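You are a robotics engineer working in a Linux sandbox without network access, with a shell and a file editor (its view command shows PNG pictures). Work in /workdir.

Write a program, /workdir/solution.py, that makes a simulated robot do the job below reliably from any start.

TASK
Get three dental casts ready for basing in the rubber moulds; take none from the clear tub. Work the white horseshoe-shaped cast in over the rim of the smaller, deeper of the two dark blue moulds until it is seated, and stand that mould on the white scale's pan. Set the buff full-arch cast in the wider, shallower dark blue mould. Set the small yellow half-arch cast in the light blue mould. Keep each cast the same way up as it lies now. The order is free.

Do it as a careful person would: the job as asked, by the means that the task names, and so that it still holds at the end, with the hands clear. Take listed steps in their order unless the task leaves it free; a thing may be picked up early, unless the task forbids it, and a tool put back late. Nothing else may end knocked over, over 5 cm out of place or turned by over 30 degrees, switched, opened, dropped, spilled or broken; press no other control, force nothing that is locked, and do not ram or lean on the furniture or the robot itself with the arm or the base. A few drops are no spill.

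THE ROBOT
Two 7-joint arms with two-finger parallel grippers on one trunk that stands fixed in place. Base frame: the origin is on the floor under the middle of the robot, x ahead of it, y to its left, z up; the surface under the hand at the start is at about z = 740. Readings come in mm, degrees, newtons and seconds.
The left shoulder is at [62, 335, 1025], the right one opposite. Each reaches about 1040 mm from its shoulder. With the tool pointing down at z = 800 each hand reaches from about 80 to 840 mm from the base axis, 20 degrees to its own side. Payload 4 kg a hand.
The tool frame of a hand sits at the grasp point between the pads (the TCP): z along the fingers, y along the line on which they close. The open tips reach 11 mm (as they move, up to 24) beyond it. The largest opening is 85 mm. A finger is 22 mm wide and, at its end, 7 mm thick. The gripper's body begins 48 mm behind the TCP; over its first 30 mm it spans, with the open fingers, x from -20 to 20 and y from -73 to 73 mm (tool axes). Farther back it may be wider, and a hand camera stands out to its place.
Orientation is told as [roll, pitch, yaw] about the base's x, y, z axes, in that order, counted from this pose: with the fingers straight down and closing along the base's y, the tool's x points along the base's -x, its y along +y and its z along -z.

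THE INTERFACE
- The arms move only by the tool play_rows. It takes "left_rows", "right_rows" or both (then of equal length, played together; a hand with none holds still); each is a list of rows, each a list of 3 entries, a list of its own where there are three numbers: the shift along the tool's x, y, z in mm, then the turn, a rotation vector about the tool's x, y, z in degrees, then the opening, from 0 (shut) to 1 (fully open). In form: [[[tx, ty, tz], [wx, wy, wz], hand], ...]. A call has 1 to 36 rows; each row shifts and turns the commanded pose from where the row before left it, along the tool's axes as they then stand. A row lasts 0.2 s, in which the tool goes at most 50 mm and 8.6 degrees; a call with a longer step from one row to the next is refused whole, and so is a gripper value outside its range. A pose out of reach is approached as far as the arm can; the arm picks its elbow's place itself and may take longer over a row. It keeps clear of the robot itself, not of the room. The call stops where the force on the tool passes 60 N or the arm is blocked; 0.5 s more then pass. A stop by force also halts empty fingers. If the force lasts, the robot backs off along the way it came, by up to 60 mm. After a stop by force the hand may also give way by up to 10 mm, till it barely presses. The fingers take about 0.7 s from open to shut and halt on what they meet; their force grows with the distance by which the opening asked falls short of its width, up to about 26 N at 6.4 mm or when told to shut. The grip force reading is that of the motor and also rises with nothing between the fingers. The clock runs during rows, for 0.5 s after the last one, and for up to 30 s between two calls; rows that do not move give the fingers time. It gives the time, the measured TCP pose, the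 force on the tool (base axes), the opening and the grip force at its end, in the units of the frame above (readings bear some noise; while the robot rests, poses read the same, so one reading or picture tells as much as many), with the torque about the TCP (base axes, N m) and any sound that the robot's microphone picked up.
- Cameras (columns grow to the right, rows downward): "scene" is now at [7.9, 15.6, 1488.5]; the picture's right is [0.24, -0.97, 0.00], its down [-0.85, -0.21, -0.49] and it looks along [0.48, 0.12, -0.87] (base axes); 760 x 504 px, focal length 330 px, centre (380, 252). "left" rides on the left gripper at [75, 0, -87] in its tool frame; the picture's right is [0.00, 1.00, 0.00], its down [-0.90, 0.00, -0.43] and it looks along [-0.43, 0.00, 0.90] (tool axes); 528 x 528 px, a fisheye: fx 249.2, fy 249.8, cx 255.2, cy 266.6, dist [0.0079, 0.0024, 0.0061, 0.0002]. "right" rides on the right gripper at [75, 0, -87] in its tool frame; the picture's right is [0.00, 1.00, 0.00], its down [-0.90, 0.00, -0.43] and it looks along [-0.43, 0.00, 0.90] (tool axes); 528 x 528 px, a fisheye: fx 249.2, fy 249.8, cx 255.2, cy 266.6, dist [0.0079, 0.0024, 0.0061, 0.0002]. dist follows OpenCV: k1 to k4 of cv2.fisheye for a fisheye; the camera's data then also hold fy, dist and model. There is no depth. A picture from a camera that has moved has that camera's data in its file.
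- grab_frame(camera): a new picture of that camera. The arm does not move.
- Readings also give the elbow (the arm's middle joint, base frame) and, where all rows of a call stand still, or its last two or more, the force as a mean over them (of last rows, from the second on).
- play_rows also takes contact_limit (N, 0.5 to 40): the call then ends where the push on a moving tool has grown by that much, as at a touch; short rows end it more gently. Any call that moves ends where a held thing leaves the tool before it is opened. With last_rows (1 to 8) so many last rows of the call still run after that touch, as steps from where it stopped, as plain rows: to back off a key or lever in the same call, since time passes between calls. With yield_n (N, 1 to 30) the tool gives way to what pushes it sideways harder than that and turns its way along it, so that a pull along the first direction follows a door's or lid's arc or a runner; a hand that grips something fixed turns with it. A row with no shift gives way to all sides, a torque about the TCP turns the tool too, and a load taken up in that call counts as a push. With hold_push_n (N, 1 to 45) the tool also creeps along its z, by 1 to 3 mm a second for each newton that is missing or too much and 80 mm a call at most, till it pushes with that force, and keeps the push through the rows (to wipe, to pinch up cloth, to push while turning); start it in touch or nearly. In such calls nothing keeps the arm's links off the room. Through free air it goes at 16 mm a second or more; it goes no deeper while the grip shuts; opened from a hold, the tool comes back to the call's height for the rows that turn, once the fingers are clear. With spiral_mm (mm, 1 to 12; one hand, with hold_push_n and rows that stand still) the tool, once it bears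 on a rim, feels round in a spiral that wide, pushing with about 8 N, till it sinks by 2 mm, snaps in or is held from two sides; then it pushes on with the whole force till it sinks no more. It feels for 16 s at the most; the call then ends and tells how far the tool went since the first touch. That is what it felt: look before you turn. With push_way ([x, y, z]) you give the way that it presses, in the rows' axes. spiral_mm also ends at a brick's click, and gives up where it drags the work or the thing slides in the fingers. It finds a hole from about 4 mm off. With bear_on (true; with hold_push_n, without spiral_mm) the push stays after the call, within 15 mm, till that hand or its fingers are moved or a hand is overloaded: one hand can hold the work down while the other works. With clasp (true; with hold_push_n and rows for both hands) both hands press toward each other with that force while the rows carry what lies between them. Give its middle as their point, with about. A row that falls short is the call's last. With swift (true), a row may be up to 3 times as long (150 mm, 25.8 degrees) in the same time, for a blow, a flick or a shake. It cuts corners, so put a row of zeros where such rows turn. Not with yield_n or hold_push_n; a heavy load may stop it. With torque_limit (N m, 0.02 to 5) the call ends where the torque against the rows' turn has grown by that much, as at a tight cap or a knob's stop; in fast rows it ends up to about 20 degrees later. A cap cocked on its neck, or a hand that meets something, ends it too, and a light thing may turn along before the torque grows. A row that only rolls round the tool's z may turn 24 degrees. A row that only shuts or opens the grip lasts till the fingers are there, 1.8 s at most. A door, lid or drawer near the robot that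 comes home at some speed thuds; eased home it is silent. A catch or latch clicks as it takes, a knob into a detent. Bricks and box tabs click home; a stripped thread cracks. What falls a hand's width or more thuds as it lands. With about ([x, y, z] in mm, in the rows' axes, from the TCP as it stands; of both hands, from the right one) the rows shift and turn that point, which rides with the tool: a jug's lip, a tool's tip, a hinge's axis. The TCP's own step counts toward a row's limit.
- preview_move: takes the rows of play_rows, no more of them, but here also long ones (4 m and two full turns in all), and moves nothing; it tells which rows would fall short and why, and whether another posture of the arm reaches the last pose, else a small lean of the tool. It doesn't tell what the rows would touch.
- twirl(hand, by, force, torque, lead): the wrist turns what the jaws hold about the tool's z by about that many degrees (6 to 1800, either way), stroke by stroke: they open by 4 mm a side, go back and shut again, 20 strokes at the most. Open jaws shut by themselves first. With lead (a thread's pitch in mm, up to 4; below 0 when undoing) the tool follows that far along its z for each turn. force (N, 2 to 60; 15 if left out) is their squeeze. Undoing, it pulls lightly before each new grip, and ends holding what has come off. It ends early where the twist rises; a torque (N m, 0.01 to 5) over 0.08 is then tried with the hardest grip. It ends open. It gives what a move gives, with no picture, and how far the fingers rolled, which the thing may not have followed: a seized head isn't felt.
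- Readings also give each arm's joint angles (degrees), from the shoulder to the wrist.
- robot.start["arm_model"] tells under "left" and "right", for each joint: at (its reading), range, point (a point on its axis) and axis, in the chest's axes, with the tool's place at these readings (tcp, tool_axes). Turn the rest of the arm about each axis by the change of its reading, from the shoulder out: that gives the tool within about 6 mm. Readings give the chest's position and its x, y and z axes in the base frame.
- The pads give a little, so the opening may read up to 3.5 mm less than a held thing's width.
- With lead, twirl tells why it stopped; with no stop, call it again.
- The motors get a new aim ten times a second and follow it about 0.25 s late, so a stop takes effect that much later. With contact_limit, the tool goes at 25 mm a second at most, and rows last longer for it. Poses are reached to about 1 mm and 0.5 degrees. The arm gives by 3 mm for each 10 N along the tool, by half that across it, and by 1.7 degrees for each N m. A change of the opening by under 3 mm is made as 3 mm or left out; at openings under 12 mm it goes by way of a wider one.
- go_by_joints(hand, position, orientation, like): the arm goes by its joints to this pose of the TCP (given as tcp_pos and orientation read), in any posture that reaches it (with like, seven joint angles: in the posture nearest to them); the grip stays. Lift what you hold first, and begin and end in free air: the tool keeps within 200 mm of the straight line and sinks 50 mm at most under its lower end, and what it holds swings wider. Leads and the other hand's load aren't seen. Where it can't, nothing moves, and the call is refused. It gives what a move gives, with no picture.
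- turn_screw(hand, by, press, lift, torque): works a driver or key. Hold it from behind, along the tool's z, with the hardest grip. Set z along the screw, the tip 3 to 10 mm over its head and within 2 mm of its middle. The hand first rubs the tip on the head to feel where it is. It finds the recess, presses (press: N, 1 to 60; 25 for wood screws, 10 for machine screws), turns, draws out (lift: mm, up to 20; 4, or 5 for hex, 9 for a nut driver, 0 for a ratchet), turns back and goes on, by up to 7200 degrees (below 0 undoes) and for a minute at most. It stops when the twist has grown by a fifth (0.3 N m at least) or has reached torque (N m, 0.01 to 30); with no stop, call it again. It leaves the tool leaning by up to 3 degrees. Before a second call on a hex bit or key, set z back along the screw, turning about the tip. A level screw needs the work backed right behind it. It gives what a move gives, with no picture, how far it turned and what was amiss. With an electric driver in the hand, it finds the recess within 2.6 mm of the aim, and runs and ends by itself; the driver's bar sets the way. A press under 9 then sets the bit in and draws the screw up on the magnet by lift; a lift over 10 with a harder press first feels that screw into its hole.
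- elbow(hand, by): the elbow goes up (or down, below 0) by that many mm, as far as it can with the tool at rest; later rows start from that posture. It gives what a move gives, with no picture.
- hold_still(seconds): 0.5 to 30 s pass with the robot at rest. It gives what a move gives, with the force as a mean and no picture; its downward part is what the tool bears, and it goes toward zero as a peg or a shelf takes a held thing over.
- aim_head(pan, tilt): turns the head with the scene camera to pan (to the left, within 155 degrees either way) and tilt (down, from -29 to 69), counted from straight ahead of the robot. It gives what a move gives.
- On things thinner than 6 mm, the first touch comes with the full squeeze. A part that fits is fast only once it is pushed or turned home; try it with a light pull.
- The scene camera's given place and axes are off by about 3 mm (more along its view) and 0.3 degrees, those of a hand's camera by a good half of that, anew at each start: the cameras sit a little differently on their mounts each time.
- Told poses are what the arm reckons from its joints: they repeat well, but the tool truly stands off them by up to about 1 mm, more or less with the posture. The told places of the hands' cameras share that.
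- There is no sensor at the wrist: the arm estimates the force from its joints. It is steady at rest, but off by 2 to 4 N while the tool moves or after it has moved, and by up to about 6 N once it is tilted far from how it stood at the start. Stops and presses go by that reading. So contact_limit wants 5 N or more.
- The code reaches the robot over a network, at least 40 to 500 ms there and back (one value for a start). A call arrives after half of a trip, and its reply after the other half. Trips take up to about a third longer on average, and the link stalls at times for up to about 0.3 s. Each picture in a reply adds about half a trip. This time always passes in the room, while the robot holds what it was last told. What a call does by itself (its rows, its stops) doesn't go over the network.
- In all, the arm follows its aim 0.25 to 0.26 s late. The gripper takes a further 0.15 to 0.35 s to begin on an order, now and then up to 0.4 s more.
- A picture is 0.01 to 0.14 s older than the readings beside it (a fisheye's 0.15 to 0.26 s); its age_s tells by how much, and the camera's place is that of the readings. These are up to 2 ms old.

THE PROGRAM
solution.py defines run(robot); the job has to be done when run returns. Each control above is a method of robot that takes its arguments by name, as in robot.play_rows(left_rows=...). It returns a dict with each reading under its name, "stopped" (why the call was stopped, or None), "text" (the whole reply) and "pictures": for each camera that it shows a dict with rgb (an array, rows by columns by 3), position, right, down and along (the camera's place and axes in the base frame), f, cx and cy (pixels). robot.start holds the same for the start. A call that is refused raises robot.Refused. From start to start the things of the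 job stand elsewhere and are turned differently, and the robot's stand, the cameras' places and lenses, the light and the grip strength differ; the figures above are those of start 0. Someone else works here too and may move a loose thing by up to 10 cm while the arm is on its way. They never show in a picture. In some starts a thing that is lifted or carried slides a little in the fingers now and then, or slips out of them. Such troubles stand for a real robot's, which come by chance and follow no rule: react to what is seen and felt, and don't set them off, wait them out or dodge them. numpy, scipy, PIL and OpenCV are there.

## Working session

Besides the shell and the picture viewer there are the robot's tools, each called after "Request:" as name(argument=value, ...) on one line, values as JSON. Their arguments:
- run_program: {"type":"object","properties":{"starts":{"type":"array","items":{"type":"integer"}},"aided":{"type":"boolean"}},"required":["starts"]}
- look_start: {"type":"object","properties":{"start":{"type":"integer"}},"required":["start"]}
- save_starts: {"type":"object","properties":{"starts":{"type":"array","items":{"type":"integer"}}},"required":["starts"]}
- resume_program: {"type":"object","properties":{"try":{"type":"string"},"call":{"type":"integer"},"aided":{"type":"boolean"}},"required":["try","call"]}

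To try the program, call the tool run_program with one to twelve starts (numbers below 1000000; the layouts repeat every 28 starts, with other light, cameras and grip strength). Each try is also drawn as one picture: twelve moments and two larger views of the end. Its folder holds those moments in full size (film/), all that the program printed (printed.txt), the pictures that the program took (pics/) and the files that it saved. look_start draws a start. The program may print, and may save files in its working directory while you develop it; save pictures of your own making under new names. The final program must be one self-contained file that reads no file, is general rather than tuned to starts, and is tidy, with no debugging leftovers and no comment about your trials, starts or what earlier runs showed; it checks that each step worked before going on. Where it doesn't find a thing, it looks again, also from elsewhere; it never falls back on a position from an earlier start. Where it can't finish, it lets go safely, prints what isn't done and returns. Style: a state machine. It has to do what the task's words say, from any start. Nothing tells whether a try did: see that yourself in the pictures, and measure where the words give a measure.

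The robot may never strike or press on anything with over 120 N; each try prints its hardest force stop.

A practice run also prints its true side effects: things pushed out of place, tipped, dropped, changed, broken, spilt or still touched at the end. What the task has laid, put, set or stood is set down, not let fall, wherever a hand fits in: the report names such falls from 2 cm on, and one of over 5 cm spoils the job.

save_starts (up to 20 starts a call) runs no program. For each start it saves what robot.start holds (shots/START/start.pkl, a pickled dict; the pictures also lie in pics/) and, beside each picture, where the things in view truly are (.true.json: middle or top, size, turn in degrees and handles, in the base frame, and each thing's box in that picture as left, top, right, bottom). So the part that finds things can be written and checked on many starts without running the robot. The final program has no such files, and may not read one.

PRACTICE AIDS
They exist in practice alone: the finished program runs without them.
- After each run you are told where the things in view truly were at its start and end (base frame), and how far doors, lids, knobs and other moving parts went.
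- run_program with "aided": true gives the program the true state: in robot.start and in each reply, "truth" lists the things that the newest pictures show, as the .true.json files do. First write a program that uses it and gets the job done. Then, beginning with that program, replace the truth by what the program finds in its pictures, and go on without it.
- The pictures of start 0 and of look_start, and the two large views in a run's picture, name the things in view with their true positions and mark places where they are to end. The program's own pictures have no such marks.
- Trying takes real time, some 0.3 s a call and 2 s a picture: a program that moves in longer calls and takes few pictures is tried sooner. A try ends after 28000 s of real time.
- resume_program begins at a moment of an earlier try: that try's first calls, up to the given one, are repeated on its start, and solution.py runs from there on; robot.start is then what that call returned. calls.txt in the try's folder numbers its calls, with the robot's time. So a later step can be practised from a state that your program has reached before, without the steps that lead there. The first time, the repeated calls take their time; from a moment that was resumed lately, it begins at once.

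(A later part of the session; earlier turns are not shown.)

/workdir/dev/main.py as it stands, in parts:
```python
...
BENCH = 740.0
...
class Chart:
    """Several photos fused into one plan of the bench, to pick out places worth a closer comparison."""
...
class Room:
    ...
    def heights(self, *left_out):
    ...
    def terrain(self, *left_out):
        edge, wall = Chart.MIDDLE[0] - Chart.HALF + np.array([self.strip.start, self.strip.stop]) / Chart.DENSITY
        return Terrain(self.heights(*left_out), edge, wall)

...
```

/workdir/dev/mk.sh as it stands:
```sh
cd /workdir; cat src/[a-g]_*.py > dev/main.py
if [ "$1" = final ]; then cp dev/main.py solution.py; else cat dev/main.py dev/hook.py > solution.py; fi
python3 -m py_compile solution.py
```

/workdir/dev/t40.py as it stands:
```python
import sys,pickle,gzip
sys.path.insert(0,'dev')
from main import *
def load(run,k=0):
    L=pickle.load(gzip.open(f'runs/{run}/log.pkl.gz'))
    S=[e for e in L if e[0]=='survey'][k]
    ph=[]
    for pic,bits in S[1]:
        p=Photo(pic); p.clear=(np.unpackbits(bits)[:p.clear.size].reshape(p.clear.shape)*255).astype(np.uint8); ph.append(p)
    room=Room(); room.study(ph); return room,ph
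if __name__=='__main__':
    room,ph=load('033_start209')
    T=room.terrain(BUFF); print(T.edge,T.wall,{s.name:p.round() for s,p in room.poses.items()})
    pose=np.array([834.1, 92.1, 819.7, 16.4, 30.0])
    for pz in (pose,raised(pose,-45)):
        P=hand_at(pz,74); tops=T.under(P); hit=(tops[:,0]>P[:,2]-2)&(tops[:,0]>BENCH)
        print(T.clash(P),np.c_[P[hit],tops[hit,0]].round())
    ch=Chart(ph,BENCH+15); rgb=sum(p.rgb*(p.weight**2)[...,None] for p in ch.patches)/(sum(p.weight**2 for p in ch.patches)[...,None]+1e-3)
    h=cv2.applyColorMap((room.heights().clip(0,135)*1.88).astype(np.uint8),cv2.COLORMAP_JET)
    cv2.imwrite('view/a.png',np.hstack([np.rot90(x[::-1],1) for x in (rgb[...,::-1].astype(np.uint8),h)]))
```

```bash
cd /workdir && cat > dev/t44.py <<'E'
import sys
sys.path.insert(0,'dev')
from t40 import *
rows=[]
for run,k in (('046_start321',1),('046_start309',2)):
    room,ph=load(run,k)
    T=room.terrain(); print(run,T.edge,T.wall,{s.name:p.round() for s,p in room.poses.items()})
    ch=Chart(ph,BENCH+15); rgb=sum(p.rgb*(p.weight**2)[...,None] for p in ch.patches)/(sum(p.weight**2 for p in ch.patches)[...,None]+1e-3)
    h=cv2.applyColorMap((room.heights().clip(0,135)*1.88).astype(np.uint8),cv2.COLORMAP_JET)
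    rows.append(np.hstack([np.rot90(x[::-1],1) for x in ((rgb[...,::-1]*1.4).clip(0,255).astype(np.uint8),h)])[90:430])
cv2.imwrite('view/a.png',np.vstack(rows))
E
python3 dev/t44.py
```

```text
046_start321 302.0 878.0 {'scale': array([ 453., -201.,  740.,  -90.]), 'deep mould': array([579.,  97., 740., 153.]), 'light blue mould': array([627., -39., 740., -95.]), 'wide mould': array([804., -10., 740.,  10.]), 'yellow cast': array([572., -70., 740.,  54.]), 'white cast': array([454.,  87., 740., 156.]), 'buff cast': array([845.,  88., 740., -95.])}
046_start309 398.0 972.0 {'scale': array([ 552., -202.,  740.,  -90.]), 'light blue mould': array([556., -13., 740., 180.]), 'wide mould': array([ 706.,   26.,  740., -103.]), 'deep mould': array([642., 156., 740., -92.]), 'yellow cast': array([ 563.,   -9.,  744., -108.]), 'buff cast': array([708.,  22., 744.,  86.]), 'white cast': array([743., 353., 740.,  21.])}
```

View /workdir/view/a.png

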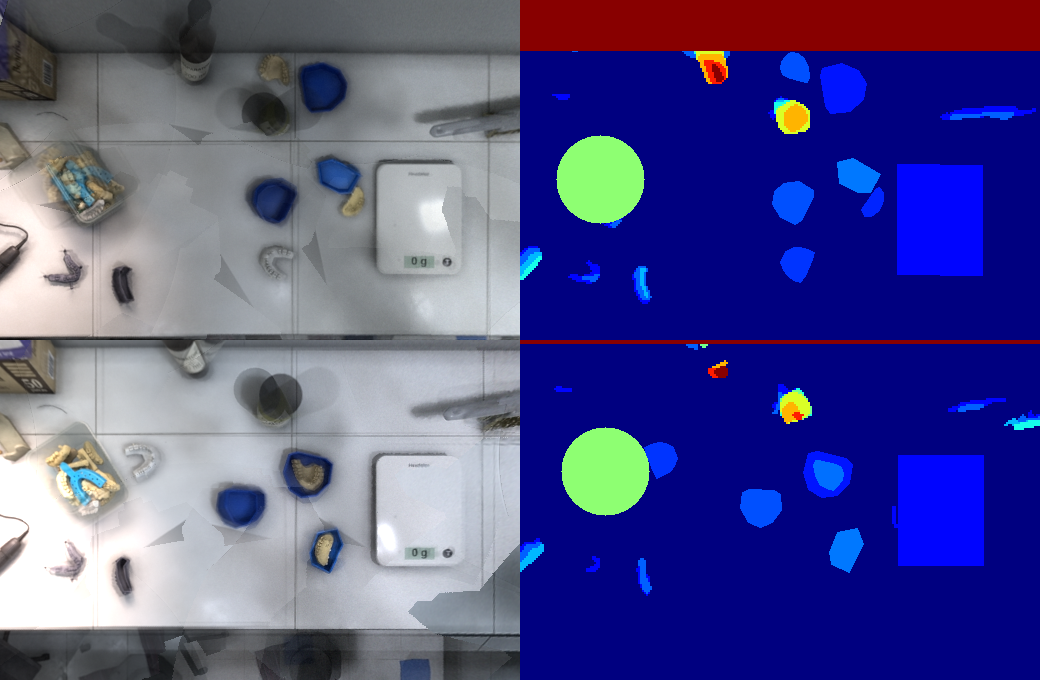

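```bash
cd /workdir && sh dev/mk.sh final && cp solution.py dev/final_v2.py && wc -l solution.py && grep -n "open(\|pickle\|truth\|import " solution.py && sed -n 1,30p solution.py
```

```text
1576 solution.py
6:import copy
7:import functools
8:import itertools
9:from collections import Counter, namedtuple
11:import cv2
12:import numpy as np
13:from scipy.spatial.transform import Rotation
"""Sets three dental casts in their rubber moulds and stands the deep mould on the scale.

Lengths are in mm and angles in degrees, in the robot's base frame.
A thing's pose is [x, y, z of its foot, yaw]; a hand's pose is [x, y, z of the TCP, heading, tilt].
"""
import copy
import functools
import itertools
from collections import Counter, namedtuple

import cv2
import numpy as np
from scipy.spatial.transform import Rotation

BENCH = 740.0


# ---------------------------------------------------------------- geometry

def wrap(angle):
    return (angle + 180.0) % 360.0 - 180.0


def unit(angle):
    return np.array([np.cos(np.radians(angle)), np.sin(np.radians(angle))])


def turn(points, angle):
    c, s = unit(angle)
    return np.asarray(points, float) @ np.array([[c, s], [-s, c]])
```

Request:
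run_program(starts=[336,337,338,339,340,341,342,343,344,345,346,347])

```text
start 336: the program ran to its end; ended at 276 s after 135 calls; force stops 0; side effects: none; picture: runs/047_start336/film.png
truly, at the start (base frame, mm): white lower cast middle [528.0, 259.0, 752.0], turned -88.0 degrees; medium base former middle [535.0, 157.0, 754.0], turned 111.0 degrees; kitchen scale pan top [558.0, -200.0, 758.0], turned -90.0 degrees; buff upper cast middle [623.0, 306.0, 754.0], turned -78.0 degrees; large base former middle [735.0, -21.0, 750.0], turned 105.0 degrees; numbered yellow part cast middle [418.0, 309.0, 751.0], turned -46.0 degrees; small base former middle [372.0, 29.0, 756.0], turned 99.0 degrees; yellow cast scrap middle [595.0, 424.0, 778.0], turned -130.0 degrees; yellow cast scrap middle [578.0, 445.0, 774.0], turned -121.0 degrees; blue impression tray middle [601.0, 471.0, 782.0], turned 139.0 degrees; white cast scrap middle [542.0, 456.0, 767.0], turned -66.0 degrees; yellow upper cast middle [585.0, 433.0, 757.0], turned 33.0 degrees; buff cast scrap middle [574.0, 467.0, 765.0], turned -144.0 degrees; clear tub middle [604.0, 465.0, 774.0], turned -148.0 degrees; yellow cast scrap middle [591.0, 494.0, 784.0], turned -157.0 degrees; hollow printed model middle [406.0, 393.0, 754.0], turned -90.0 degrees
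truly, at the end (base frame, mm): white lower cast middle [556.0, -201.0, 773.0], turned 89.0 degrees; medium base former middle [558.0, -201.0, 772.0], turned 89.0 degrees; kitchen scale pan top [558.0, -200.0, 758.0], turned -90.0 degrees; buff upper cast middle [737.0, -24.0, 758.0], turned -87.0 degrees; large base former middle [735.0, -21.0, 750.0], turned 105.0 degrees; numbered yellow part cast middle [376.0, 25.0, 755.0], turned 174.0 degrees; small base former middle [372.0, 29.0, 756.0], turned 99.0 degrees; hollow printed model middle [406.0, 393.0, 754.0], turned -90.0 degrees; printed arch model middle [438.0, 512.0, 751.0], turned -90.0 degrees; white cast scrap middle [542.0, 456.0, 767.0], turned -66.0 degrees; collet ring middle [438.0, 644.0, 753.0], turned to 0.0 degrees (shut 0.0, open 60.0); handpiece middle [434.0, 648.0, 753.0], turned 53.0 degrees; yellow cast scrap middle [572.0, 494.0, 772.0], turned -146.0 degrees; yellow cast scrap middle [578.0, 445.0, 774.0], turned -121.0 degrees; yellow cast scrap middle [591.0, 494.0, 784.0], turned -157.0 degrees; buff cast scrap middle [574.0, 467.0, 765.0], turned -144.0 degrees
truly, parts that move: collet ring turns from 0 (shut) to 60 (open) degrees: 0 at the start, 0 to 0 on the way, 0 at the end; kitchen scale tare button slides from 0 (shut) to 2 (open) mm: -0 at the start, -0 to -0 on the way, -0 at the end
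Setback: the left arm was stopped: stopped in row 5 (left hand): the held thing left the tool; the commanded pose is now the measured one
Done: the three casts are in their moulds, and the deep mould stands on the scale.

start 337: the program ran to its end; ended at 255 s after 135 calls; force stops 0; side effects: none; picture: runs/047_start337/film.png
truly, at the start (base frame, mm): white lower cast middle [775.0, 327.0, 752.0], turned -1.0 degrees; medium base former middle [643.0, 156.0, 754.0], turned -92.0 degrees; kitchen scale pan top [658.0, -200.0, 758.0], turned -90.0 degrees; buff upper cast middle [527.0, 286.0, 754.0], turned 151.0 degrees; large base former middle [707.0, 24.0, 750.0], turned -103.0 degrees; numbered yellow part cast middle [492.0, 79.0, 751.0], turned -46.0 degrees; small base former middle [559.0, -14.0, 756.0], turned 179.0 degrees; handpiece middle [534.0, 648.0, 753.0], turned 53.0 degrees; kitchen scale middle [640.0, -200.0, 749.0], turned -90.0 degrees; kitchen scale tare button middle [554.0, -255.0, 759.0], slid to -0.0 (shut 0.0, open 2.0); collet ring middle [538.0, 644.0, 753.0], turned to 0.0 degrees (shut 0.0, open 60.0); pink wax rod middle [578.0, 678.0, 742.0], turned -141.0 degrees; printed arch model middle [538.0, 512.0, 751.0], turned -90.0 degrees; pumice jar lid middle [840.0, 90.0, 811.0], turned -90.0 degrees; hollow printed model middle [506.0, 393.0, 754.0], turned -90.0 degrees; coiled cord middle [704.0, 723.0, 751.0]
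truly, at the end (base frame, mm): white lower cast middle [661.0, -199.0, 773.0], turned -59.0 degrees; medium base former middle [659.0, -200.0, 772.0], turned -60.0 degrees; kitchen scale pan top [658.0, -200.0, 758.0], turned -90.0 degrees; buff upper cast middle [710.0, 22.0, 758.0], turned 86.0 degrees; large base former middle [707.0, 24.0, 750.0], turned -103.0 degrees; numbered yellow part cast middle [564.0, -10.0, 755.0], turned -109.0 degrees; small base former middle [559.0, -14.0, 756.0], turned 179.0 degrees; hollow printed model middle [506.0, 393.0, 754.0], turned -90.0 degrees; printed arch model middle [538.0, 512.0, 751.0], turned -90.0 degrees; handpiece middle [534.0, 648.0, 753.0], turned 53.0 degrees; collet ring middle [538.0, 644.0, 753.0], turned to 0.0 degrees (shut 0.0, open 60.0); fine bur middle [470.0, 715.0, 750.0], turned 54.0 degrees; white cast scrap middle [642.0, 456.0, 767.0], turned -66.0 degrees; kitchen scale tare button middle [554.0, -255.0, 759.0], slid to -0.0 (shut 0.0, open 2.0); yellow cast scrap middle [672.0, 494.0, 772.0], turned -146.0 degrees; premolar denture tooth middle [572.0, 683.0, 743.0], turned -40.0 degrees
truly, parts that move: kitchen scale tare button slides from 0 (shut) to 2 (open) mm: -0 at the start, -0 to -0 on the way, -0 at the end; collet ring turns from 0 (shut) to 60 (open) degrees: 0 at the start, 0 to 0 on the way, 0 at the end
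Setback: the left arm was stopped: stopped in row 9 (left hand): the held thing left the tool; the commanded pose is now the measured one
Done: the three casts are in their moulds, and the deep mould stands on the scale.

start 338: the program ran to its end; ended at 370 s after 163 calls; force stops 0; side effects: none; picture: runs/047_start338/film.png
truly, at the start (base frame, mm): white lower cast middle [457.0, 288.0, 752.0], turned 8.0 degrees; medium base former middle [589.0, 180.0, 754.0], turned -97.0 degrees; kitchen scale pan top [558.0, -150.0, 758.0], turned -90.0 degrees; buff upper cast middle [716.0, 255.0, 754.0], turned 154.0 degrees; large base former middle [541.0, 68.0, 750.0], turned -178.0 degrees; numbered yellow part cast middle [346.0, 244.0, 751.0], turned 175.0 degrees; small base former middle [355.0, 57.0, 756.0], turned 30.0 degrees; yellow cast scrap middle [595.0, 474.0, 778.0], turned -130.0 degrees; yellow cast scrap middle [578.0, 495.0, 774.0], turned -121.0 degrees; white cast scrap middle [542.0, 506.0, 767.0], turned -66.0 degrees; hollow printed model middle [406.0, 443.0, 754.0], turned -90.0 degrees; blue impression tray middle [601.0, 521.0, 782.0], turned 139.0 degrees; yellow upper cast middle [585.0, 483.0, 757.0], turned 33.0 degrees; buff cast scrap middle [574.0, 517.0, 765.0], turned -144.0 degrees; clear tub middle [604.0, 515.0, 774.0], turned -148.0 degrees; yellow cast scrap middle [591.0, 544.0, 784.0], turned -157.0 degrees
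truly, at the end (base frame, mm): white lower cast middle [554.0, -151.0, 773.0], turned 89.0 degrees; medium base former middle [556.0, -151.0, 772.0], turned 90.0 degrees; kitchen scale pan top [558.0, -150.0, 758.0], turned -90.0 degrees; buff upper cast middle [543.0, 62.0, 758.0], turned 13.0 degrees; large base former middle [541.0, 68.0, 750.0], turned -178.0 degrees; numbered yellow part cast middle [350.0, 52.0, 755.0], turned 98.0 degrees; small base former middle [355.0, 57.0, 756.0], turned 30.0 degrees; hollow printed model middle [406.0, 443.0, 754.0], turned -90.0 degrees; printed arch model middle [438.0, 562.0, 751.0], turned -90.0 degrees; white cast scrap middle [542.0, 506.0, 767.0], turned -66.0 degrees; yellow cast scrap middle [578.0, 495.0, 774.0], turned -121.0 degrees; yellow cast scrap middle [572.0, 544.0, 772.0], turned -146.0 degrees; blue impression tray middle [601.0, 521.0, 782.0], turned 139.0 degrees; yellow cast scrap middle [595.0, 474.0, 778.0], turned -130.0 degrees; yellow cast scrap middle [591.0, 544.0, 784.0], turned -157.0 degrees; collet ring middle [438.0, 694.0, 753.0], turned to 0.0 degrees (shut 0.0, open 60.0)
truly, parts that move: kitchen scale tare button slides from 0 (shut) to 2 (open) mm: -0 at the start, -0 to -0 on the way, -0 at the end; collet ring turns from 0 (shut) to 60 (open) degrees: 0 at the start, 0 to 0 on the way, 0 at the end
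Setback: the left arm was stopped: stopped in row 16 (left hand): the held thing left the tool; the commanded pose is now the measured one
Setback: the left arm was stopped: stopped in row 4 (left hand): the held thing left the tool; the commanded pose is now the measured one
Done: the three casts are in their moulds, and the deep mould stands on the scale.

start 339: the program ran to its end; ended at 278 s after 150 calls; force stops 0; side effects: none; picture: runs/047_start339/film.png
truly, at the start (base frame, mm): white lower cast middle [479.0, 309.0, 752.0], turned 54.0 degrees; medium base former middle [791.0, 244.0, 754.0], turned 22.0 degrees; kitchen scale pan top [658.0, -150.0, 758.0], turned -90.0 degrees; buff upper cast middle [729.0, 122.0, 754.0], turned -167.0 degrees; large base former middle [888.0, 21.0, 750.0], turned 73.0 degrees; numbered yellow part cast middle [587.0, 224.0, 751.0], turned 39.0 degrees; small base former middle [603.0, 62.0, 756.0], turned -105.0 degrees; hollow printed model middle [506.0, 443.0, 754.0], turned -90.0 degrees; white cast scrap middle [642.0, 506.0, 767.0], turned -66.0 degrees; yellow cast scrap middle [677.0, 496.0, 774.0], turned -121.0 degrees; yellow cast scrap middle [695.0, 474.0, 778.0], turned -130.0 degrees; kitchen scale tare button middle [554.0, -205.0, 759.0], slid to -0.0 (shut 0.0, open 2.0); blue impression tray middle [701.0, 522.0, 782.0], turned 139.0 degrees; kitchen scale middle [640.0, -150.0, 749.0], turned -90.0 degrees; buff cast scrap middle [673.0, 517.0, 765.0], turned -144.0 degrees; printed arch model middle [538.0, 562.0, 751.0], turned -90.0 degrees
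truly, at the end (base frame, mm): white lower cast middle [658.0, -148.0, 773.0], turned 93.0 degrees; medium base former middle [661.0, -149.0, 772.0], turned 94.0 degrees; kitchen scale pan top [658.0, -150.0, 758.0], turned -90.0 degrees; buff upper cast middle [884.0, 22.0, 758.0], turned -99.0 degrees; large base former middle [888.0, 21.0, 750.0], turned 73.0 degrees; numbered yellow part cast middle [604.0, 67.0, 755.0], turned -27.0 degrees; small base former middle [604.0, 62.0, 756.0], turned -105.0 degrees; hollow printed model middle [506.0, 443.0, 754.0], turned -90.0 degrees; printed arch model middle [538.0, 562.0, 751.0], turned -90.0 degrees; white cast scrap middle [642.0, 506.0, 767.0], turned -66.0 degrees; collet ring middle [538.0, 694.0, 753.0], turned to 0.0 degrees (shut 0.0, open 60.0); handpiece middle [534.0, 698.0, 753.0], turned 53.0 degrees; yellow cast scrap middle [677.0, 496.0, 774.0], turned -121.0 degrees; yellow cast scrap middle [672.0, 544.0, 772.0], turned -146.0 degrees; buff cast scrap middle [673.0, 517.0, 765.0], turned -144.0 degrees; kitchen scale tare button middle [554.0, -205.0, 759.0], slid to -0.0 (shut 0.0, open 2.0)
truly, parts that move: kitchen scale tare button slides from 0 (shut) to 2 (open) mm: -0 at the start, -0 to -0 on the way, -0 at the end; collet ring turns from 0 (shut) to 60 (open) degrees: 0 at the start, 0 to 0 on the way, 0 at the end
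Setback: the left arm was stopped: stopped in row 5 (left hand): the held thing left the tool; the commanded pose is now the measured one
Done: the three casts are in their moulds, and the deep mould stands on the scale.

start 340: the program ran to its end; ended at 198 s after 110 calls; force stops 0; side effects: none; picture: runs/047_start340/film.png
truly, at the start (base frame, mm): white lower cast middle [572.0, 240.0, 752.0], turned -69.0 degrees; medium base former middle [636.0, 120.0, 754.0], turned 64.0 degrees; kitchen scale pan top [608.0, -200.0, 758.0], turned -90.0 degrees; buff upper cast middle [763.0, 292.0, 754.0], turned -80.0 degrees; large base former middle [578.0, -37.0, 750.0], turned 14.0 degrees; numbered yellow part cast middle [407.0, 124.0, 751.0], turned 49.0 degrees; small base former middle [378.0, -133.0, 756.0], turned 97.0 degrees; hollow printed model middle [456.0, 393.0, 754.0], turned -90.0 degrees; yellow cast scrap middle [645.0, 424.0, 778.0], turned -130.0 degrees; yellow cast scrap middle [627.0, 446.0, 774.0], turned -121.0 degrees; white cast scrap middle [592.0, 456.0, 767.0], turned -66.0 degrees; yellow upper cast middle [635.0, 433.0, 757.0], turned 33.0 degrees; blue impression tray middle [651.0, 472.0, 782.0], turned 139.0 degrees; buff cast scrap middle [623.0, 467.0, 765.0], turned -144.0 degrees; clear tub middle [653.0, 466.0, 774.0], turned -147.0 degrees; kitchen scale tare button middle [504.0, -255.0, 759.0], slid to -0.0 (shut 0.0, open 2.0)
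truly, at the end (base frame, mm): white lower cast middle [607.0, -195.0, 773.0], turned 90.0 degrees; medium base former middle [609.0, -196.0, 772.0], turned 90.0 degrees; kitchen scale pan top [608.0, -200.0, 758.0], turned -90.0 degrees; buff upper cast middle [576.0, -32.0, 758.0], turned -158.0 degrees; large base former middle [578.0, -37.0, 750.0], turned 14.0 degrees; numbered yellow part cast middle [382.0, -136.0, 755.0], turned 163.0 degrees; small base former middle [378.0, -133.0, 756.0], turned 97.0 degrees; hollow printed model middle [456.0, 393.0, 754.0], turned -90.0 degrees; printed arch model middle [488.0, 512.0, 751.0], turned -90.0 degrees; collet ring middle [488.0, 644.0, 753.0], turned to 0.0 degrees (shut 0.0, open 60.0); handpiece middle [484.0, 648.0, 753.0], turned 53.0 degrees; white cast scrap middle [592.0, 456.0, 767.0], turned -66.0 degrees; kitchen scale tare button middle [504.0, -255.0, 759.0], slid to -0.0 (shut 0.0, open 2.0); yellow cast scrap middle [622.0, 494.0, 772.0], turned -146.0 degrees; yellow cast scrap middle [627.0, 446.0, 774.0], turned -121.0 degrees; yellow cast scrap middle [641.0, 495.0, 784.0], turned -157.0 degrees
truly, parts that move: kitchen scale tare button slides from 0 (shut) to 2 (open) mm: -0 at the start, -0 to -0 on the way, -0 at the end; collet ring turns from 0 (shut) to 60 (open) degrees: 0 at the start, 0 to 0 on the way, 0 at the end
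Done: the three casts are in their moulds, and the deep mould stands on the scale.

start 341: the program ran to its end; ended at 338 s after 162 calls; force stops 0; side effects: none; picture: runs/047_start341/film.png
truly, at the start (base frame, mm): white lower cast middle [616.0, 159.0, 752.0], turned -16.0 degrees; medium base former middle [460.0, 233.0, 754.0], turned -9.0 degrees; kitchen scale pan top [608.0, -200.0, 758.0], turned -90.0 degrees; buff upper cast middle [760.0, 268.0, 754.0], turned 26.0 degrees; large base former middle [793.0, -91.0, 750.0], turned 71.0 degrees; numbered yellow part cast middle [413.0, 83.0, 751.0], turned -61.0 degrees; small base former middle [397.0, -73.0, 756.0], turned 3.0 degrees; kitchen scale middle [590.0, -200.0, 749.0], turned -90.0 degrees; kitchen scale tare button middle [504.0, -255.0, 759.0], slid to -0.0 (shut 0.0, open 2.0); hollow printed model middle [456.0, 393.0, 754.0], turned -90.0 degrees; yellow cast scrap middle [645.0, 424.0, 778.0], turned -130.0 degrees; white cast scrap middle [592.0, 456.0, 767.0], turned -66.0 degrees; yellow cast scrap middle [628.0, 445.0, 774.0], turned -121.0 degrees; blue impression tray middle [651.0, 471.0, 782.0], turned 139.0 degrees; yellow upper cast middle [635.0, 433.0, 757.0], turned 33.0 degrees; buff cast scrap middle [624.0, 467.0, 765.0], turned -144.0 degrees
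truly, at the end (base frame, mm): white lower cast middle [604.0, -199.0, 773.0], turned 88.0 degrees; medium base former middle [607.0, -199.0, 772.0], turned 89.0 degrees; kitchen scale pan top [608.0, -200.0, 758.0], turned -90.0 degrees; buff upper cast middle [787.0, -94.0, 758.0], turned 73.0 degrees; large base former middle [793.0, -91.0, 750.0], turned 71.0 degrees; numbered yellow part cast middle [393.0, -78.0, 755.0], turned 69.0 degrees; small base former middle [397.0, -73.0, 756.0], turned 3.0 degrees; hollow printed model middle [456.0, 393.0, 754.0], turned -90.0 degrees; printed arch model middle [488.0, 512.0, 751.0], turned -90.0 degrees; collet ring middle [488.0, 644.0, 753.0], turned to 0.0 degrees (shut 0.0, open 60.0); handpiece middle [484.0, 648.0, 753.0], turned 53.0 degrees; white cast scrap middle [592.0, 456.0, 767.0], turned -66.0 degrees; kitchen scale tare button middle [504.0, -255.0, 759.0], slid to -0.0 (shut 0.0, open 2.0); yellow cast scrap middle [622.0, 494.0, 772.0], turned -146.0 degrees; yellow cast scrap middle [628.0, 445.0, 774.0], turned -121.0 degrees; yellow cast scrap middle [641.0, 494.0, 784.0], turned -157.0 degrees
truly, parts that move: kitchen scale tare button slides from 0 (shut) to 2 (open) mm: -0 at the start, -0 to -0 on the way, -0 at the end; collet ring turns from 0 (shut) to 60 (open) degrees: 0 at the start, 0 to 0 on the way, 0 at the end
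Setback: the left arm was stopped: stopped in row 7 (left hand): the held thing left the tool; the commanded pose is now the measured one
Setback: the left arm was stopped: stopped in row 5 (left hand): the held thing left the tool; the commanded pose is now the measured one
Done: the three casts are in their moulds, and the deep mould stands on the scale.

start 342: the program ran to its end; ended at 232 s after 109 calls; force stops 0; side effects: none; picture: runs/047_start342/film.png
truly, at the start (base frame, mm): white lower cast middle [602.0, 245.0, 752.0], turned -34.0 degrees; medium base former middle [401.0, 262.0, 754.0], turned -177.0 degrees; kitchen scale pan top [608.0, -250.0, 758.0], turned -90.0 degrees; buff upper cast middle [761.0, 264.0, 754.0], turned 179.0 degrees; large base former middle [592.0, -62.0, 750.0], turned -6.0 degrees; numbered yellow part cast middle [454.0, 118.0, 751.0], turned 130.0 degrees; small base former middle [397.0, -201.0, 756.0], turned 15.0 degrees; kitchen scale middle [590.0, -250.0, 749.0], turned -90.0 degrees; kitchen scale tare button middle [504.0, -305.0, 759.0], slid to -0.0 (shut 0.0, open 2.0); hollow printed model middle [456.0, 343.0, 754.0], turned -90.0 degrees; white cast scrap middle [592.0, 406.0, 767.0], turned -66.0 degrees; yellow cast scrap middle [628.0, 395.0, 774.0], turned -121.0 degrees; yellow cast scrap middle [645.0, 374.0, 778.0], turned -130.0 degrees; blue impression tray middle [651.0, 421.0, 782.0], turned 139.0 degrees; yellow cast scrap middle [641.0, 444.0, 784.0], turned -157.0 degrees; buff cast scrap middle [623.0, 417.0, 765.0], turned -144.0 degrees
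truly, at the end (base frame, mm): white lower cast middle [603.0, -250.0, 773.0], turned 90.0 degrees; medium base former middle [605.0, -250.0, 772.0], turned 90.0 degrees; kitchen scale pan top [608.0, -250.0, 758.0], turned -90.0 degrees; buff upper cast middle [590.0, -56.0, 758.0], turned 66.0 degrees; large base former middle [592.0, -62.0, 750.0], turned -6.0 degrees; numbered yellow part cast middle [393.0, -199.0, 755.0], turned 81.0 degrees; small base former middle [397.0, -201.0, 756.0], turned 15.0 degrees; printed arch model middle [488.0, 462.0, 751.0], turned -90.0 degrees; hollow printed model middle [456.0, 343.0, 754.0], turned -90.0 degrees; handpiece middle [484.0, 598.0, 753.0], turned 53.0 degrees; collet ring middle [488.0, 594.0, 753.0], turned to 0.0 degrees (shut 0.0, open 60.0); kitchen scale tare button middle [504.0, -305.0, 759.0], slid to -0.0 (shut 0.0, open 2.0); white cast scrap middle [592.0, 406.0, 767.0], turned -66.0 degrees; yellow cast scrap middle [622.0, 444.0, 772.0], turned -146.0 degrees; yellow cast scrap middle [641.0, 444.0, 784.0], turned -157.0 degrees; yellow cast scrap middle [628.0, 395.0, 774.0], turned -121.0 degrees
truly, parts that move: kitchen scale tare button slides from 0 (shut) to 2 (open) mm: -0 at the start, -0 to -0 on the way, -0 at the end; collet ring turns from 0 (shut) to 60 (open) degrees: 0 at the start, 0 to 0 on the way, 0 at the end
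Done: the three casts are in their moulds, and the deep mould stands on the scale.

start 343: the program ran to its end; ended at 221 s after 117 calls; force stops 0; side effects: none; picture: runs/047_start343/film.png
truly, at the start (base frame, mm): white lower cast middle [428.0, 223.0, 752.0], turned 145.0 degrees; medium base former middle [539.0, 154.0, 754.0], turned -86.0 degrees; kitchen scale pan top [608.0, -200.0, 758.0], turned -90.0 degrees; buff upper cast middle [643.0, 318.0, 754.0], turned 156.0 degrees; large base former middle [665.0, 29.0, 750.0], turned 152.0 degrees; numbered yellow part cast middle [381.0, 115.0, 751.0], turned -115.0 degrees; small base former middle [479.0, 8.0, 756.0], turned -25.0 degrees; hollow printed model middle [456.0, 393.0, 754.0], turned -90.0 degrees; yellow cast scrap middle [645.0, 424.0, 778.0], turned -130.0 degrees; yellow cast scrap middle [628.0, 445.0, 774.0], turned -121.0 degrees; white cast scrap middle [592.0, 456.0, 767.0], turned -66.0 degrees; blue impression tray middle [651.0, 471.0, 782.0], turned 139.0 degrees; yellow upper cast middle [635.0, 433.0, 757.0], turned 33.0 degrees; buff cast scrap middle [624.0, 467.0, 765.0], turned -144.0 degrees; yellow cast scrap middle [641.0, 494.0, 784.0], turned -157.0 degrees; clear tub middle [654.0, 465.0, 774.0], turned -148.0 degrees
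truly, at the end (base frame, mm): white lower cast middle [603.0, -199.0, 773.0], turned 91.0 degrees; medium base former middle [606.0, -199.0, 772.0], turned 90.0 degrees; kitchen scale pan top [608.0, -200.0, 758.0], turned -90.0 degrees; buff upper cast middle [663.0, 22.0, 758.0], turned -20.0 degrees; large base former middle [665.0, 29.0, 750.0], turned 152.0 degrees; numbered yellow part cast middle [474.0, 9.0, 755.0], turned 50.0 degrees; small base former middle [480.0, 9.0, 756.0], turned -25.0 degrees; hollow printed model middle [456.0, 393.0, 754.0], turned -90.0 degrees; printed arch model middle [488.0, 512.0, 751.0], turned -90.0 degrees; collet ring middle [488.0, 644.0, 753.0], turned to 0.0 degrees (shut 0.0, open 60.0); handpiece middle [484.0, 648.0, 753.0], turned 53.0 degrees; white cast scrap middle [592.0, 456.0, 767.0], turned -66.0 degrees; kitchen scale tare button middle [504.0, -255.0, 759.0], slid to -0.0 (shut 0.0, open 2.0); yellow cast scrap middle [622.0, 494.0, 772.0], turned -146.0 degrees; yellow cast scrap middle [628.0, 445.0, 774.0], turned -121.0 degrees; yellow cast scrap middle [641.0, 494.0, 784.0], turned -157.0 degrees
truly, parts that move: collet ring turns from 0 (shut) to 60 (open) degrees: 0 at the start, 0 to 0 on the way, 0 at the end; kitchen scale tare button slides from 0 (shut) to 2 (open) mm: -0 at the start, -0 to -0 on the way, -0 at the end
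Done: the three casts are in their moulds, and the deep mould stands on the scale.

start 344: the program ran to its end; ended at 387 s after 191 calls; force stops 0; side effects: none; picture: runs/047_start344/film.png
truly, at the start (base frame, mm): white lower cast middle [543.0, 257.0, 752.0], turned -104.0 degrees; medium base former middle [640.0, 139.0, 754.0], turned -17.0 degrees; kitchen scale pan top [658.0, -200.0, 758.0], turned -90.0 degrees; buff upper cast middle [797.0, 295.0, 754.0], turned -142.0 degrees; large base former middle [811.0, -26.0, 750.0], turned -112.0 degrees; numbered yellow part cast middle [449.0, 40.0, 751.0], turned -71.0 degrees; small base former middle [628.0, 13.0, 756.0], turned 120.0 degrees; kitchen scale tare button middle [554.0, -255.0, 759.0], slid to -0.0 (shut 0.0, open 2.0); kitchen scale middle [640.0, -200.0, 749.0], turned -90.0 degrees; hollow printed model middle [506.0, 393.0, 754.0], turned -90.0 degrees; printed arch model middle [538.0, 512.0, 751.0], turned -90.0 degrees; white cast scrap middle [642.0, 456.0, 767.0], turned -66.0 degrees; yellow cast scrap middle [695.0, 424.0, 778.0], turned -130.0 degrees; yellow cast scrap middle [678.0, 445.0, 774.0], turned -121.0 degrees; blue impression tray middle [701.0, 471.0, 782.0], turned 139.0 degrees; yellow upper cast middle [685.0, 433.0, 757.0], turned 33.0 degrees
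truly, at the end (base frame, mm): white lower cast middle [656.0, -198.0, 773.0], turned 90.0 degrees; medium base former middle [658.0, -197.0, 772.0], turned 91.0 degrees; kitchen scale pan top [658.0, -200.0, 758.0], turned -90.0 degrees; buff upper cast middle [817.0, -24.0, 758.0], turned -113.0 degrees; large base former middle [811.0, -26.0, 750.0], turned -112.0 degrees; numbered yellow part cast middle [634.0, 10.0, 755.0], turned -164.0 degrees; small base former middle [628.0, 13.0, 756.0], turned 120.0 degrees; hollow printed model middle [506.0, 393.0, 754.0], turned -90.0 degrees; printed arch model middle [538.0, 512.0, 751.0], turned -90.0 degrees; handpiece middle [534.0, 648.0, 753.0], turned 53.0 degrees; collet ring middle [538.0, 644.0, 753.0], turned to 0.0 degrees (shut 0.0, open 60.0); white cast scrap middle [642.0, 456.0, 767.0], turned -66.0 degrees; kitchen scale tare button middle [554.0, -255.0, 759.0], slid to -0.0 (shut 0.0, open 2.0); yellow cast scrap middle [672.0, 494.0, 772.0], turned -146.0 degrees; pink wax rod middle [578.0, 678.0, 742.0], turned -141.0 degrees; yellow cast scrap middle [678.0, 445.0, 774.0], turned -121.0 degrees
truly, parts that move: kitchen scale tare button slides from 0 (shut) to 2 (open) mm: -0 at the start, -0 to -0 on the way, -0 at the end; collet ring turns from 0 (shut) to 60 (open) degrees: 0 at the start, 0 to 0 on the way, 0 at the end
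Setback: the left arm was stopped: stopped in row 7 (left hand): the held thing left the tool; the commanded pose is now the measured one
Setback: the left arm was stopped: stopped in row 4 (left hand): the held thing left the tool; the commanded pose is now the measured one
Setback: the left arm was stopped: stopped in row 5 (left hand): the held thing left the tool; the commanded pose is now the measured one
Done: the three casts are in their moulds, and the deep mould stands on the scale.

start 345: the program ran to its end; ended at 272 s after 136 calls; force stops 0; side effects: none; picture: runs/047_start345/film.png
truly, at the start (base frame, mm): white lower cast middle [418.0, 273.0, 752.0], turned 63.0 degrees; medium base former middle [571.0, 134.0, 754.0], turned 175.0 degrees; kitchen scale pan top [558.0, -200.0, 758.0], turned -90.0 degrees; buff upper cast middle [792.0, 403.0, 754.0], turned -87.0 degrees; large base former middle [701.0, -29.0, 750.0], turned 56.0 degrees; numbered yellow part cast middle [522.0, 247.0, 751.0], turned 20.0 degrees; small base former middle [365.0, 25.0, 756.0], turned 160.0 degrees; yellow cast scrap middle [595.0, 424.0, 778.0], turned -130.0 degrees; yellow cast scrap middle [578.0, 445.0, 774.0], turned -121.0 degrees; white cast scrap middle [542.0, 456.0, 767.0], turned -66.0 degrees; blue impression tray middle [601.0, 471.0, 782.0], turned 139.0 degrees; yellow upper cast middle [585.0, 433.0, 757.0], turned 33.0 degrees; buff cast scrap middle [574.0, 467.0, 765.0], turned -144.0 degrees; hollow printed model middle [406.0, 393.0, 754.0], turned -90.0 degrees; yellow cast scrap middle [591.0, 494.0, 784.0], turned -157.0 degrees; yellow cast scrap middle [572.0, 494.0, 772.0], turned -146.0 degrees
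truly, at the end (base frame, mm): white lower cast middle [552.0, -199.0, 773.0], turned 91.0 degrees; medium base former middle [555.0, -199.0, 772.0], turned 91.0 degrees; kitchen scale pan top [558.0, -200.0, 758.0], turned -90.0 degrees; buff upper cast middle [696.0, -26.0, 758.0], turned -114.0 degrees; large base former middle [701.0, -29.0, 750.0], turned 56.0 degrees; numbered yellow part cast middle [371.0, 28.0, 755.0], turned -130.0 degrees; small base former middle [365.0, 25.0, 756.0], turned 160.0 degrees; hollow printed model middle [406.0, 393.0, 754.0], turned -90.0 degrees; printed arch model middle [438.0, 512.0, 751.0], turned -90.0 degrees; white cast scrap middle [542.0, 456.0, 767.0], turned -66.0 degrees; collet ring middle [438.0, 644.0, 753.0], turned to 0.0 degrees (shut 0.0, open 60.0); handpiece middle [434.0, 648.0, 753.0], turned 53.0 degrees; yellow cast scrap middle [572.0, 494.0, 772.0], turned -146.0 degrees; yellow cast scrap middle [578.0, 445.0, 774.0], turned -121.0 degrees; yellow cast scrap middle [591.0, 494.0, 784.0], turned -157.0 degrees; buff cast scrap middle [574.0, 467.0, 765.0], turned -144.0 degrees
truly, parts that move: collet ring turns from 0 (shut) to 60 (open) degrees: 0 at the start, 0 to 0 on the way, 0 at the end; kitchen scale tare button slides from 0 (shut) to 2 (open) mm: -0 at the start, -0 to -0 on the way, -0 at the end
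Setback: the left arm was stopped: stopped in row 9 (left hand): the held thing left the tool; the commanded pose is now the measured one
Done: the three casts are in their moulds, and the deep mould stands on the scale.

start 346: the program ran to its end; ended at 194 s after 109 calls; force stops 0; side effects: none; picture: runs/047_start346/film.png
truly, at the start (base frame, mm): white lower cast middle [564.0, 365.0, 752.0], turned 3.0 degrees; medium base former middle [467.0, 209.0, 754.0], turned -1.0 degrees; kitchen scale pan top [608.0, -150.0, 758.0], turned -90.0 degrees; buff upper cast middle [797.0, 350.0, 754.0], turned -37.0 degrees; large base former middle [865.0, -23.0, 750.0], turned 170.0 degrees; numbered yellow part cast middle [375.0, 310.0, 751.0], turned -81.0 degrees; small base former middle [455.0, 67.0, 756.0], turned -104.0 degrees; hollow printed model middle [456.0, 443.0, 754.0], turned -90.0 degrees; white cast scrap middle [592.0, 506.0, 767.0], turned -66.0 degrees; printed arch model middle [488.0, 562.0, 751.0], turned -90.0 degrees; yellow cast scrap middle [628.0, 495.0, 774.0], turned -121.0 degrees; yellow cast scrap middle [645.0, 474.0, 778.0], turned -130.0 degrees; blue impression tray middle [651.0, 521.0, 782.0], turned 139.0 degrees; kitchen scale tare button middle [504.0, -205.0, 759.0], slid to -0.0 (shut 0.0, open 2.0); yellow cast scrap middle [641.0, 544.0, 784.0], turned -157.0 degrees; yellow cast scrap middle [622.0, 544.0, 772.0], turned -146.0 degrees
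truly, at the end (base frame, mm): white lower cast middle [603.0, -150.0, 773.0], turned 89.0 degrees; medium base former middle [606.0, -150.0, 772.0], turned 89.0 degrees; kitchen scale pan top [608.0, -150.0, 758.0], turned -90.0 degrees; buff upper cast middle [865.0, -25.0, 758.0], turned -100.0 degrees; large base former middle [865.0, -23.0, 750.0], turned 170.0 degrees; numbered yellow part cast middle [454.0, 73.0, 755.0], turned -33.0 degrees; small base former middle [455.0, 67.0, 756.0], turned -104.0 degrees; hollow printed model middle [456.0, 443.0, 754.0], turned -90.0 degrees; printed arch model middle [488.0, 562.0, 751.0], turned -90.0 degrees; white cast scrap middle [592.0, 506.0, 767.0], turned -66.0 degrees; handpiece middle [484.0, 698.0, 753.0], turned 53.0 degrees; yellow cast scrap middle [628.0, 495.0, 774.0], turned -121.0 degrees; yellow cast scrap middle [622.0, 544.0, 772.0], turned -146.0 degrees; blue impression tray middle [651.0, 521.0, 782.0], turned 139.0 degrees; yellow cast scrap middle [641.0, 544.0, 784.0], turned -157.0 degrees; yellow cast scrap middle [645.0, 474.0, 778.0], turned -130.0 degrees
truly, parts that move: kitchen scale tare button slides from 0 (shut) to 2 (open) mm: -0 at the start, -0 to -0 on the way, -0 at the end; collet ring turns from 0 (shut) to 60 (open) degrees: 0 at the start, 0 to 0 on the way, 0 at the end
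Done: the three casts are in their moulds, and the deep mould stands on the scale.

start 347: the program ran to its end; ended at 341 s after 162 calls; force stops 0; side effects: none; picture: runs/047_start347/film.png
truly, at the start (base frame, mm): white lower cast middle [476.0, 329.0, 752.0], turned -86.0 degrees; medium base former middle [626.0, 219.0, 754.0], turned 132.0 degrees; kitchen scale pan top [608.0, -150.0, 758.0], turned -90.0 degrees; buff upper cast middle [737.0, 322.0, 754.0], turned 132.0 degrees; large base former middle [773.0, -17.0, 750.0], turned -107.0 degrees; numbered yellow part cast middle [396.0, 283.0, 751.0], turned -167.0 degrees; small base former middle [518.0, 63.0, 756.0], turned -29.0 degrees; kitchen scale middle [590.0, -150.0, 749.0], turned -90.0 degrees; kitchen scale tare button middle [504.0, -205.0, 759.0], slid to -0.0 (shut 0.0, open 2.0); yellow cast scrap middle [645.0, 474.0, 778.0], turned -130.0 degrees; hollow printed model middle [456.0, 443.0, 754.0], turned -90.0 degrees; yellow cast scrap middle [627.0, 496.0, 774.0], turned -121.0 degrees; white cast scrap middle [592.0, 506.0, 767.0], turned -66.0 degrees; blue impression tray middle [651.0, 522.0, 782.0], turned 139.0 degrees; yellow upper cast middle [635.0, 483.0, 757.0], turned 33.0 degrees; buff cast scrap middle [623.0, 517.0, 765.0], turned -144.0 degrees
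truly, at the end (base frame, mm): white lower cast middle [607.0, -152.0, 773.0], turned 112.0 degrees; medium base former middle [607.0, -153.0, 772.0], turned 105.0 degrees; kitchen scale pan top [608.0, -150.0, 758.0], turned -90.0 degrees; buff upper cast middle [770.0, -6.0, 758.0], turned 73.0 degrees; large base former middle [773.0, -17.0, 750.0], turned -107.0 degrees; numbered yellow part cast middle [517.0, 67.0, 755.0], turned 39.0 degrees; small base former middle [518.0, 63.0, 756.0], turned -29.0 degrees; hollow printed model middle [456.0, 443.0, 754.0], turned -90.0 degrees; printed arch model middle [488.0, 562.0, 751.0], turned -90.0 degrees; white cast scrap middle [592.0, 506.0, 767.0], turned -66.0 degrees; collet ring middle [488.0, 694.0, 753.0], turned to 0.0 degrees (shut 0.0, open 60.0); handpiece middle [484.0, 698.0, 753.0], turned 53.0 degrees; yellow cast scrap middle [627.0, 496.0, 774.0], turned -121.0 degrees; yellow cast scrap middle [622.0, 544.0, 772.0], turned -146.0 degrees; blue impression tray middle [651.0, 522.0, 782.0], turned 139.0 degrees; yellow cast scrap middle [641.0, 545.0, 784.0], turned -157.0 degrees
truly, parts that move: kitchen scale tare button slides from 0 (shut) to 2 (open) mm: -0 at the start, -0 to -0 on the way, -0 at the end; collet ring turns from 0 (shut) to 60 (open) degrees: 0 at the start, 0 to 0 on the way, 0 at the end
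Setback: the left arm was stopped: stopped in row 5 (left hand): the held thing left the tool; the commanded pose is now the measured one
Setback: the left arm was stopped: stopped in row 7 (left hand): the held thing left the tool; the commanded pose is now the measured one
Setback: the left arm was stopped: stopped in row 7 (left hand): the held thing left the tool; the commanded pose is now the measured one
Done: the three casts are in their moulds, and the deep mould stands on the scale.
```

```bash
cd /workdir && head -c 1500 runs/047_start336/calls.txt; echo; grep -n "left the tool" runs/047_*/calls.txt | cut -c1-260
```

```text
1 7.6 s go_by_joints
2 16.1 s go_by_joints
3 17.5 s aim_head
4 17.7 s grab_frame
5 18.1 s grab_frame
6 20.6 s play_rows
7 20.8 s grab_frame
8 23.1 s play_rows
9 23.3 s grab_frame
10 26.0 s play_rows
11 26.2 s grab_frame
12 30.1 s play_rows
13 33.4 s play_rows
14 33.6 s grab_frame
15 36.1 s play_rows
16 36.4 s grab_frame
17 40.0 s play_rows
18 56.9 s play_rows
19 59.6 s play_rows
20 59.9 s grab_frame
21 61.8 s play_rows
22 64.0 s play_rows
23 66.2 s play_rows
24 66.5 s grab_frame
25 68.4 s play_rows
26 73.8 s play_rows
27 74.0 s grab_frame
28 76.5 s play_rows
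29 76.7 s grab_frame
30 78.3 s play_rows
31 80.5 s play_rows
32 81.8 s play_rows
33 83.8 s play_rows
34 84.0 s grab_frame
35 86.7 s play_rows
36 91.2 s play_rows
37 91.5 s grab_frame
38 94.0 s play_rows
39 95.7 s play_rows
40 98.0 s play_rows
41 98.2 s grab_frame
42 100.1 s play_rows
43 103.9 s play_rows
44 104.1 s grab_frame
45 106.7 s play_rows
46 106.9 s grab_frame
47 108.6 s play_rows
48 110.7 s play_rows
49 112.5 s play_rows
50 114.4 s play_rows
51 114.7 s grab_frame
52 117.3 s play_rows
53 120.7 s play_rows
54 120.9 s grab_frame
55 122.8 s play_rows
56 124.3 s play_rows
57 126.6 s play_rows
58 126.8 s grab_frame
59 128.9 s play_rows
60 130.7 s play_rows
61 131.6 s play_rows
62 134.8 s play_rows
63 136.0 s aim_head
64 136.3 s grab_frame
65 136.6 s grab_frame
66 139.3 s play_rows
67 139.5 s grab_frame
68 141.8 s play_rows
69 142.0 s grab_frame
70 144.7 s play_rows
71 144.9 s grab_frame
72 148.8 s play_rows
73 151.7 s 
```

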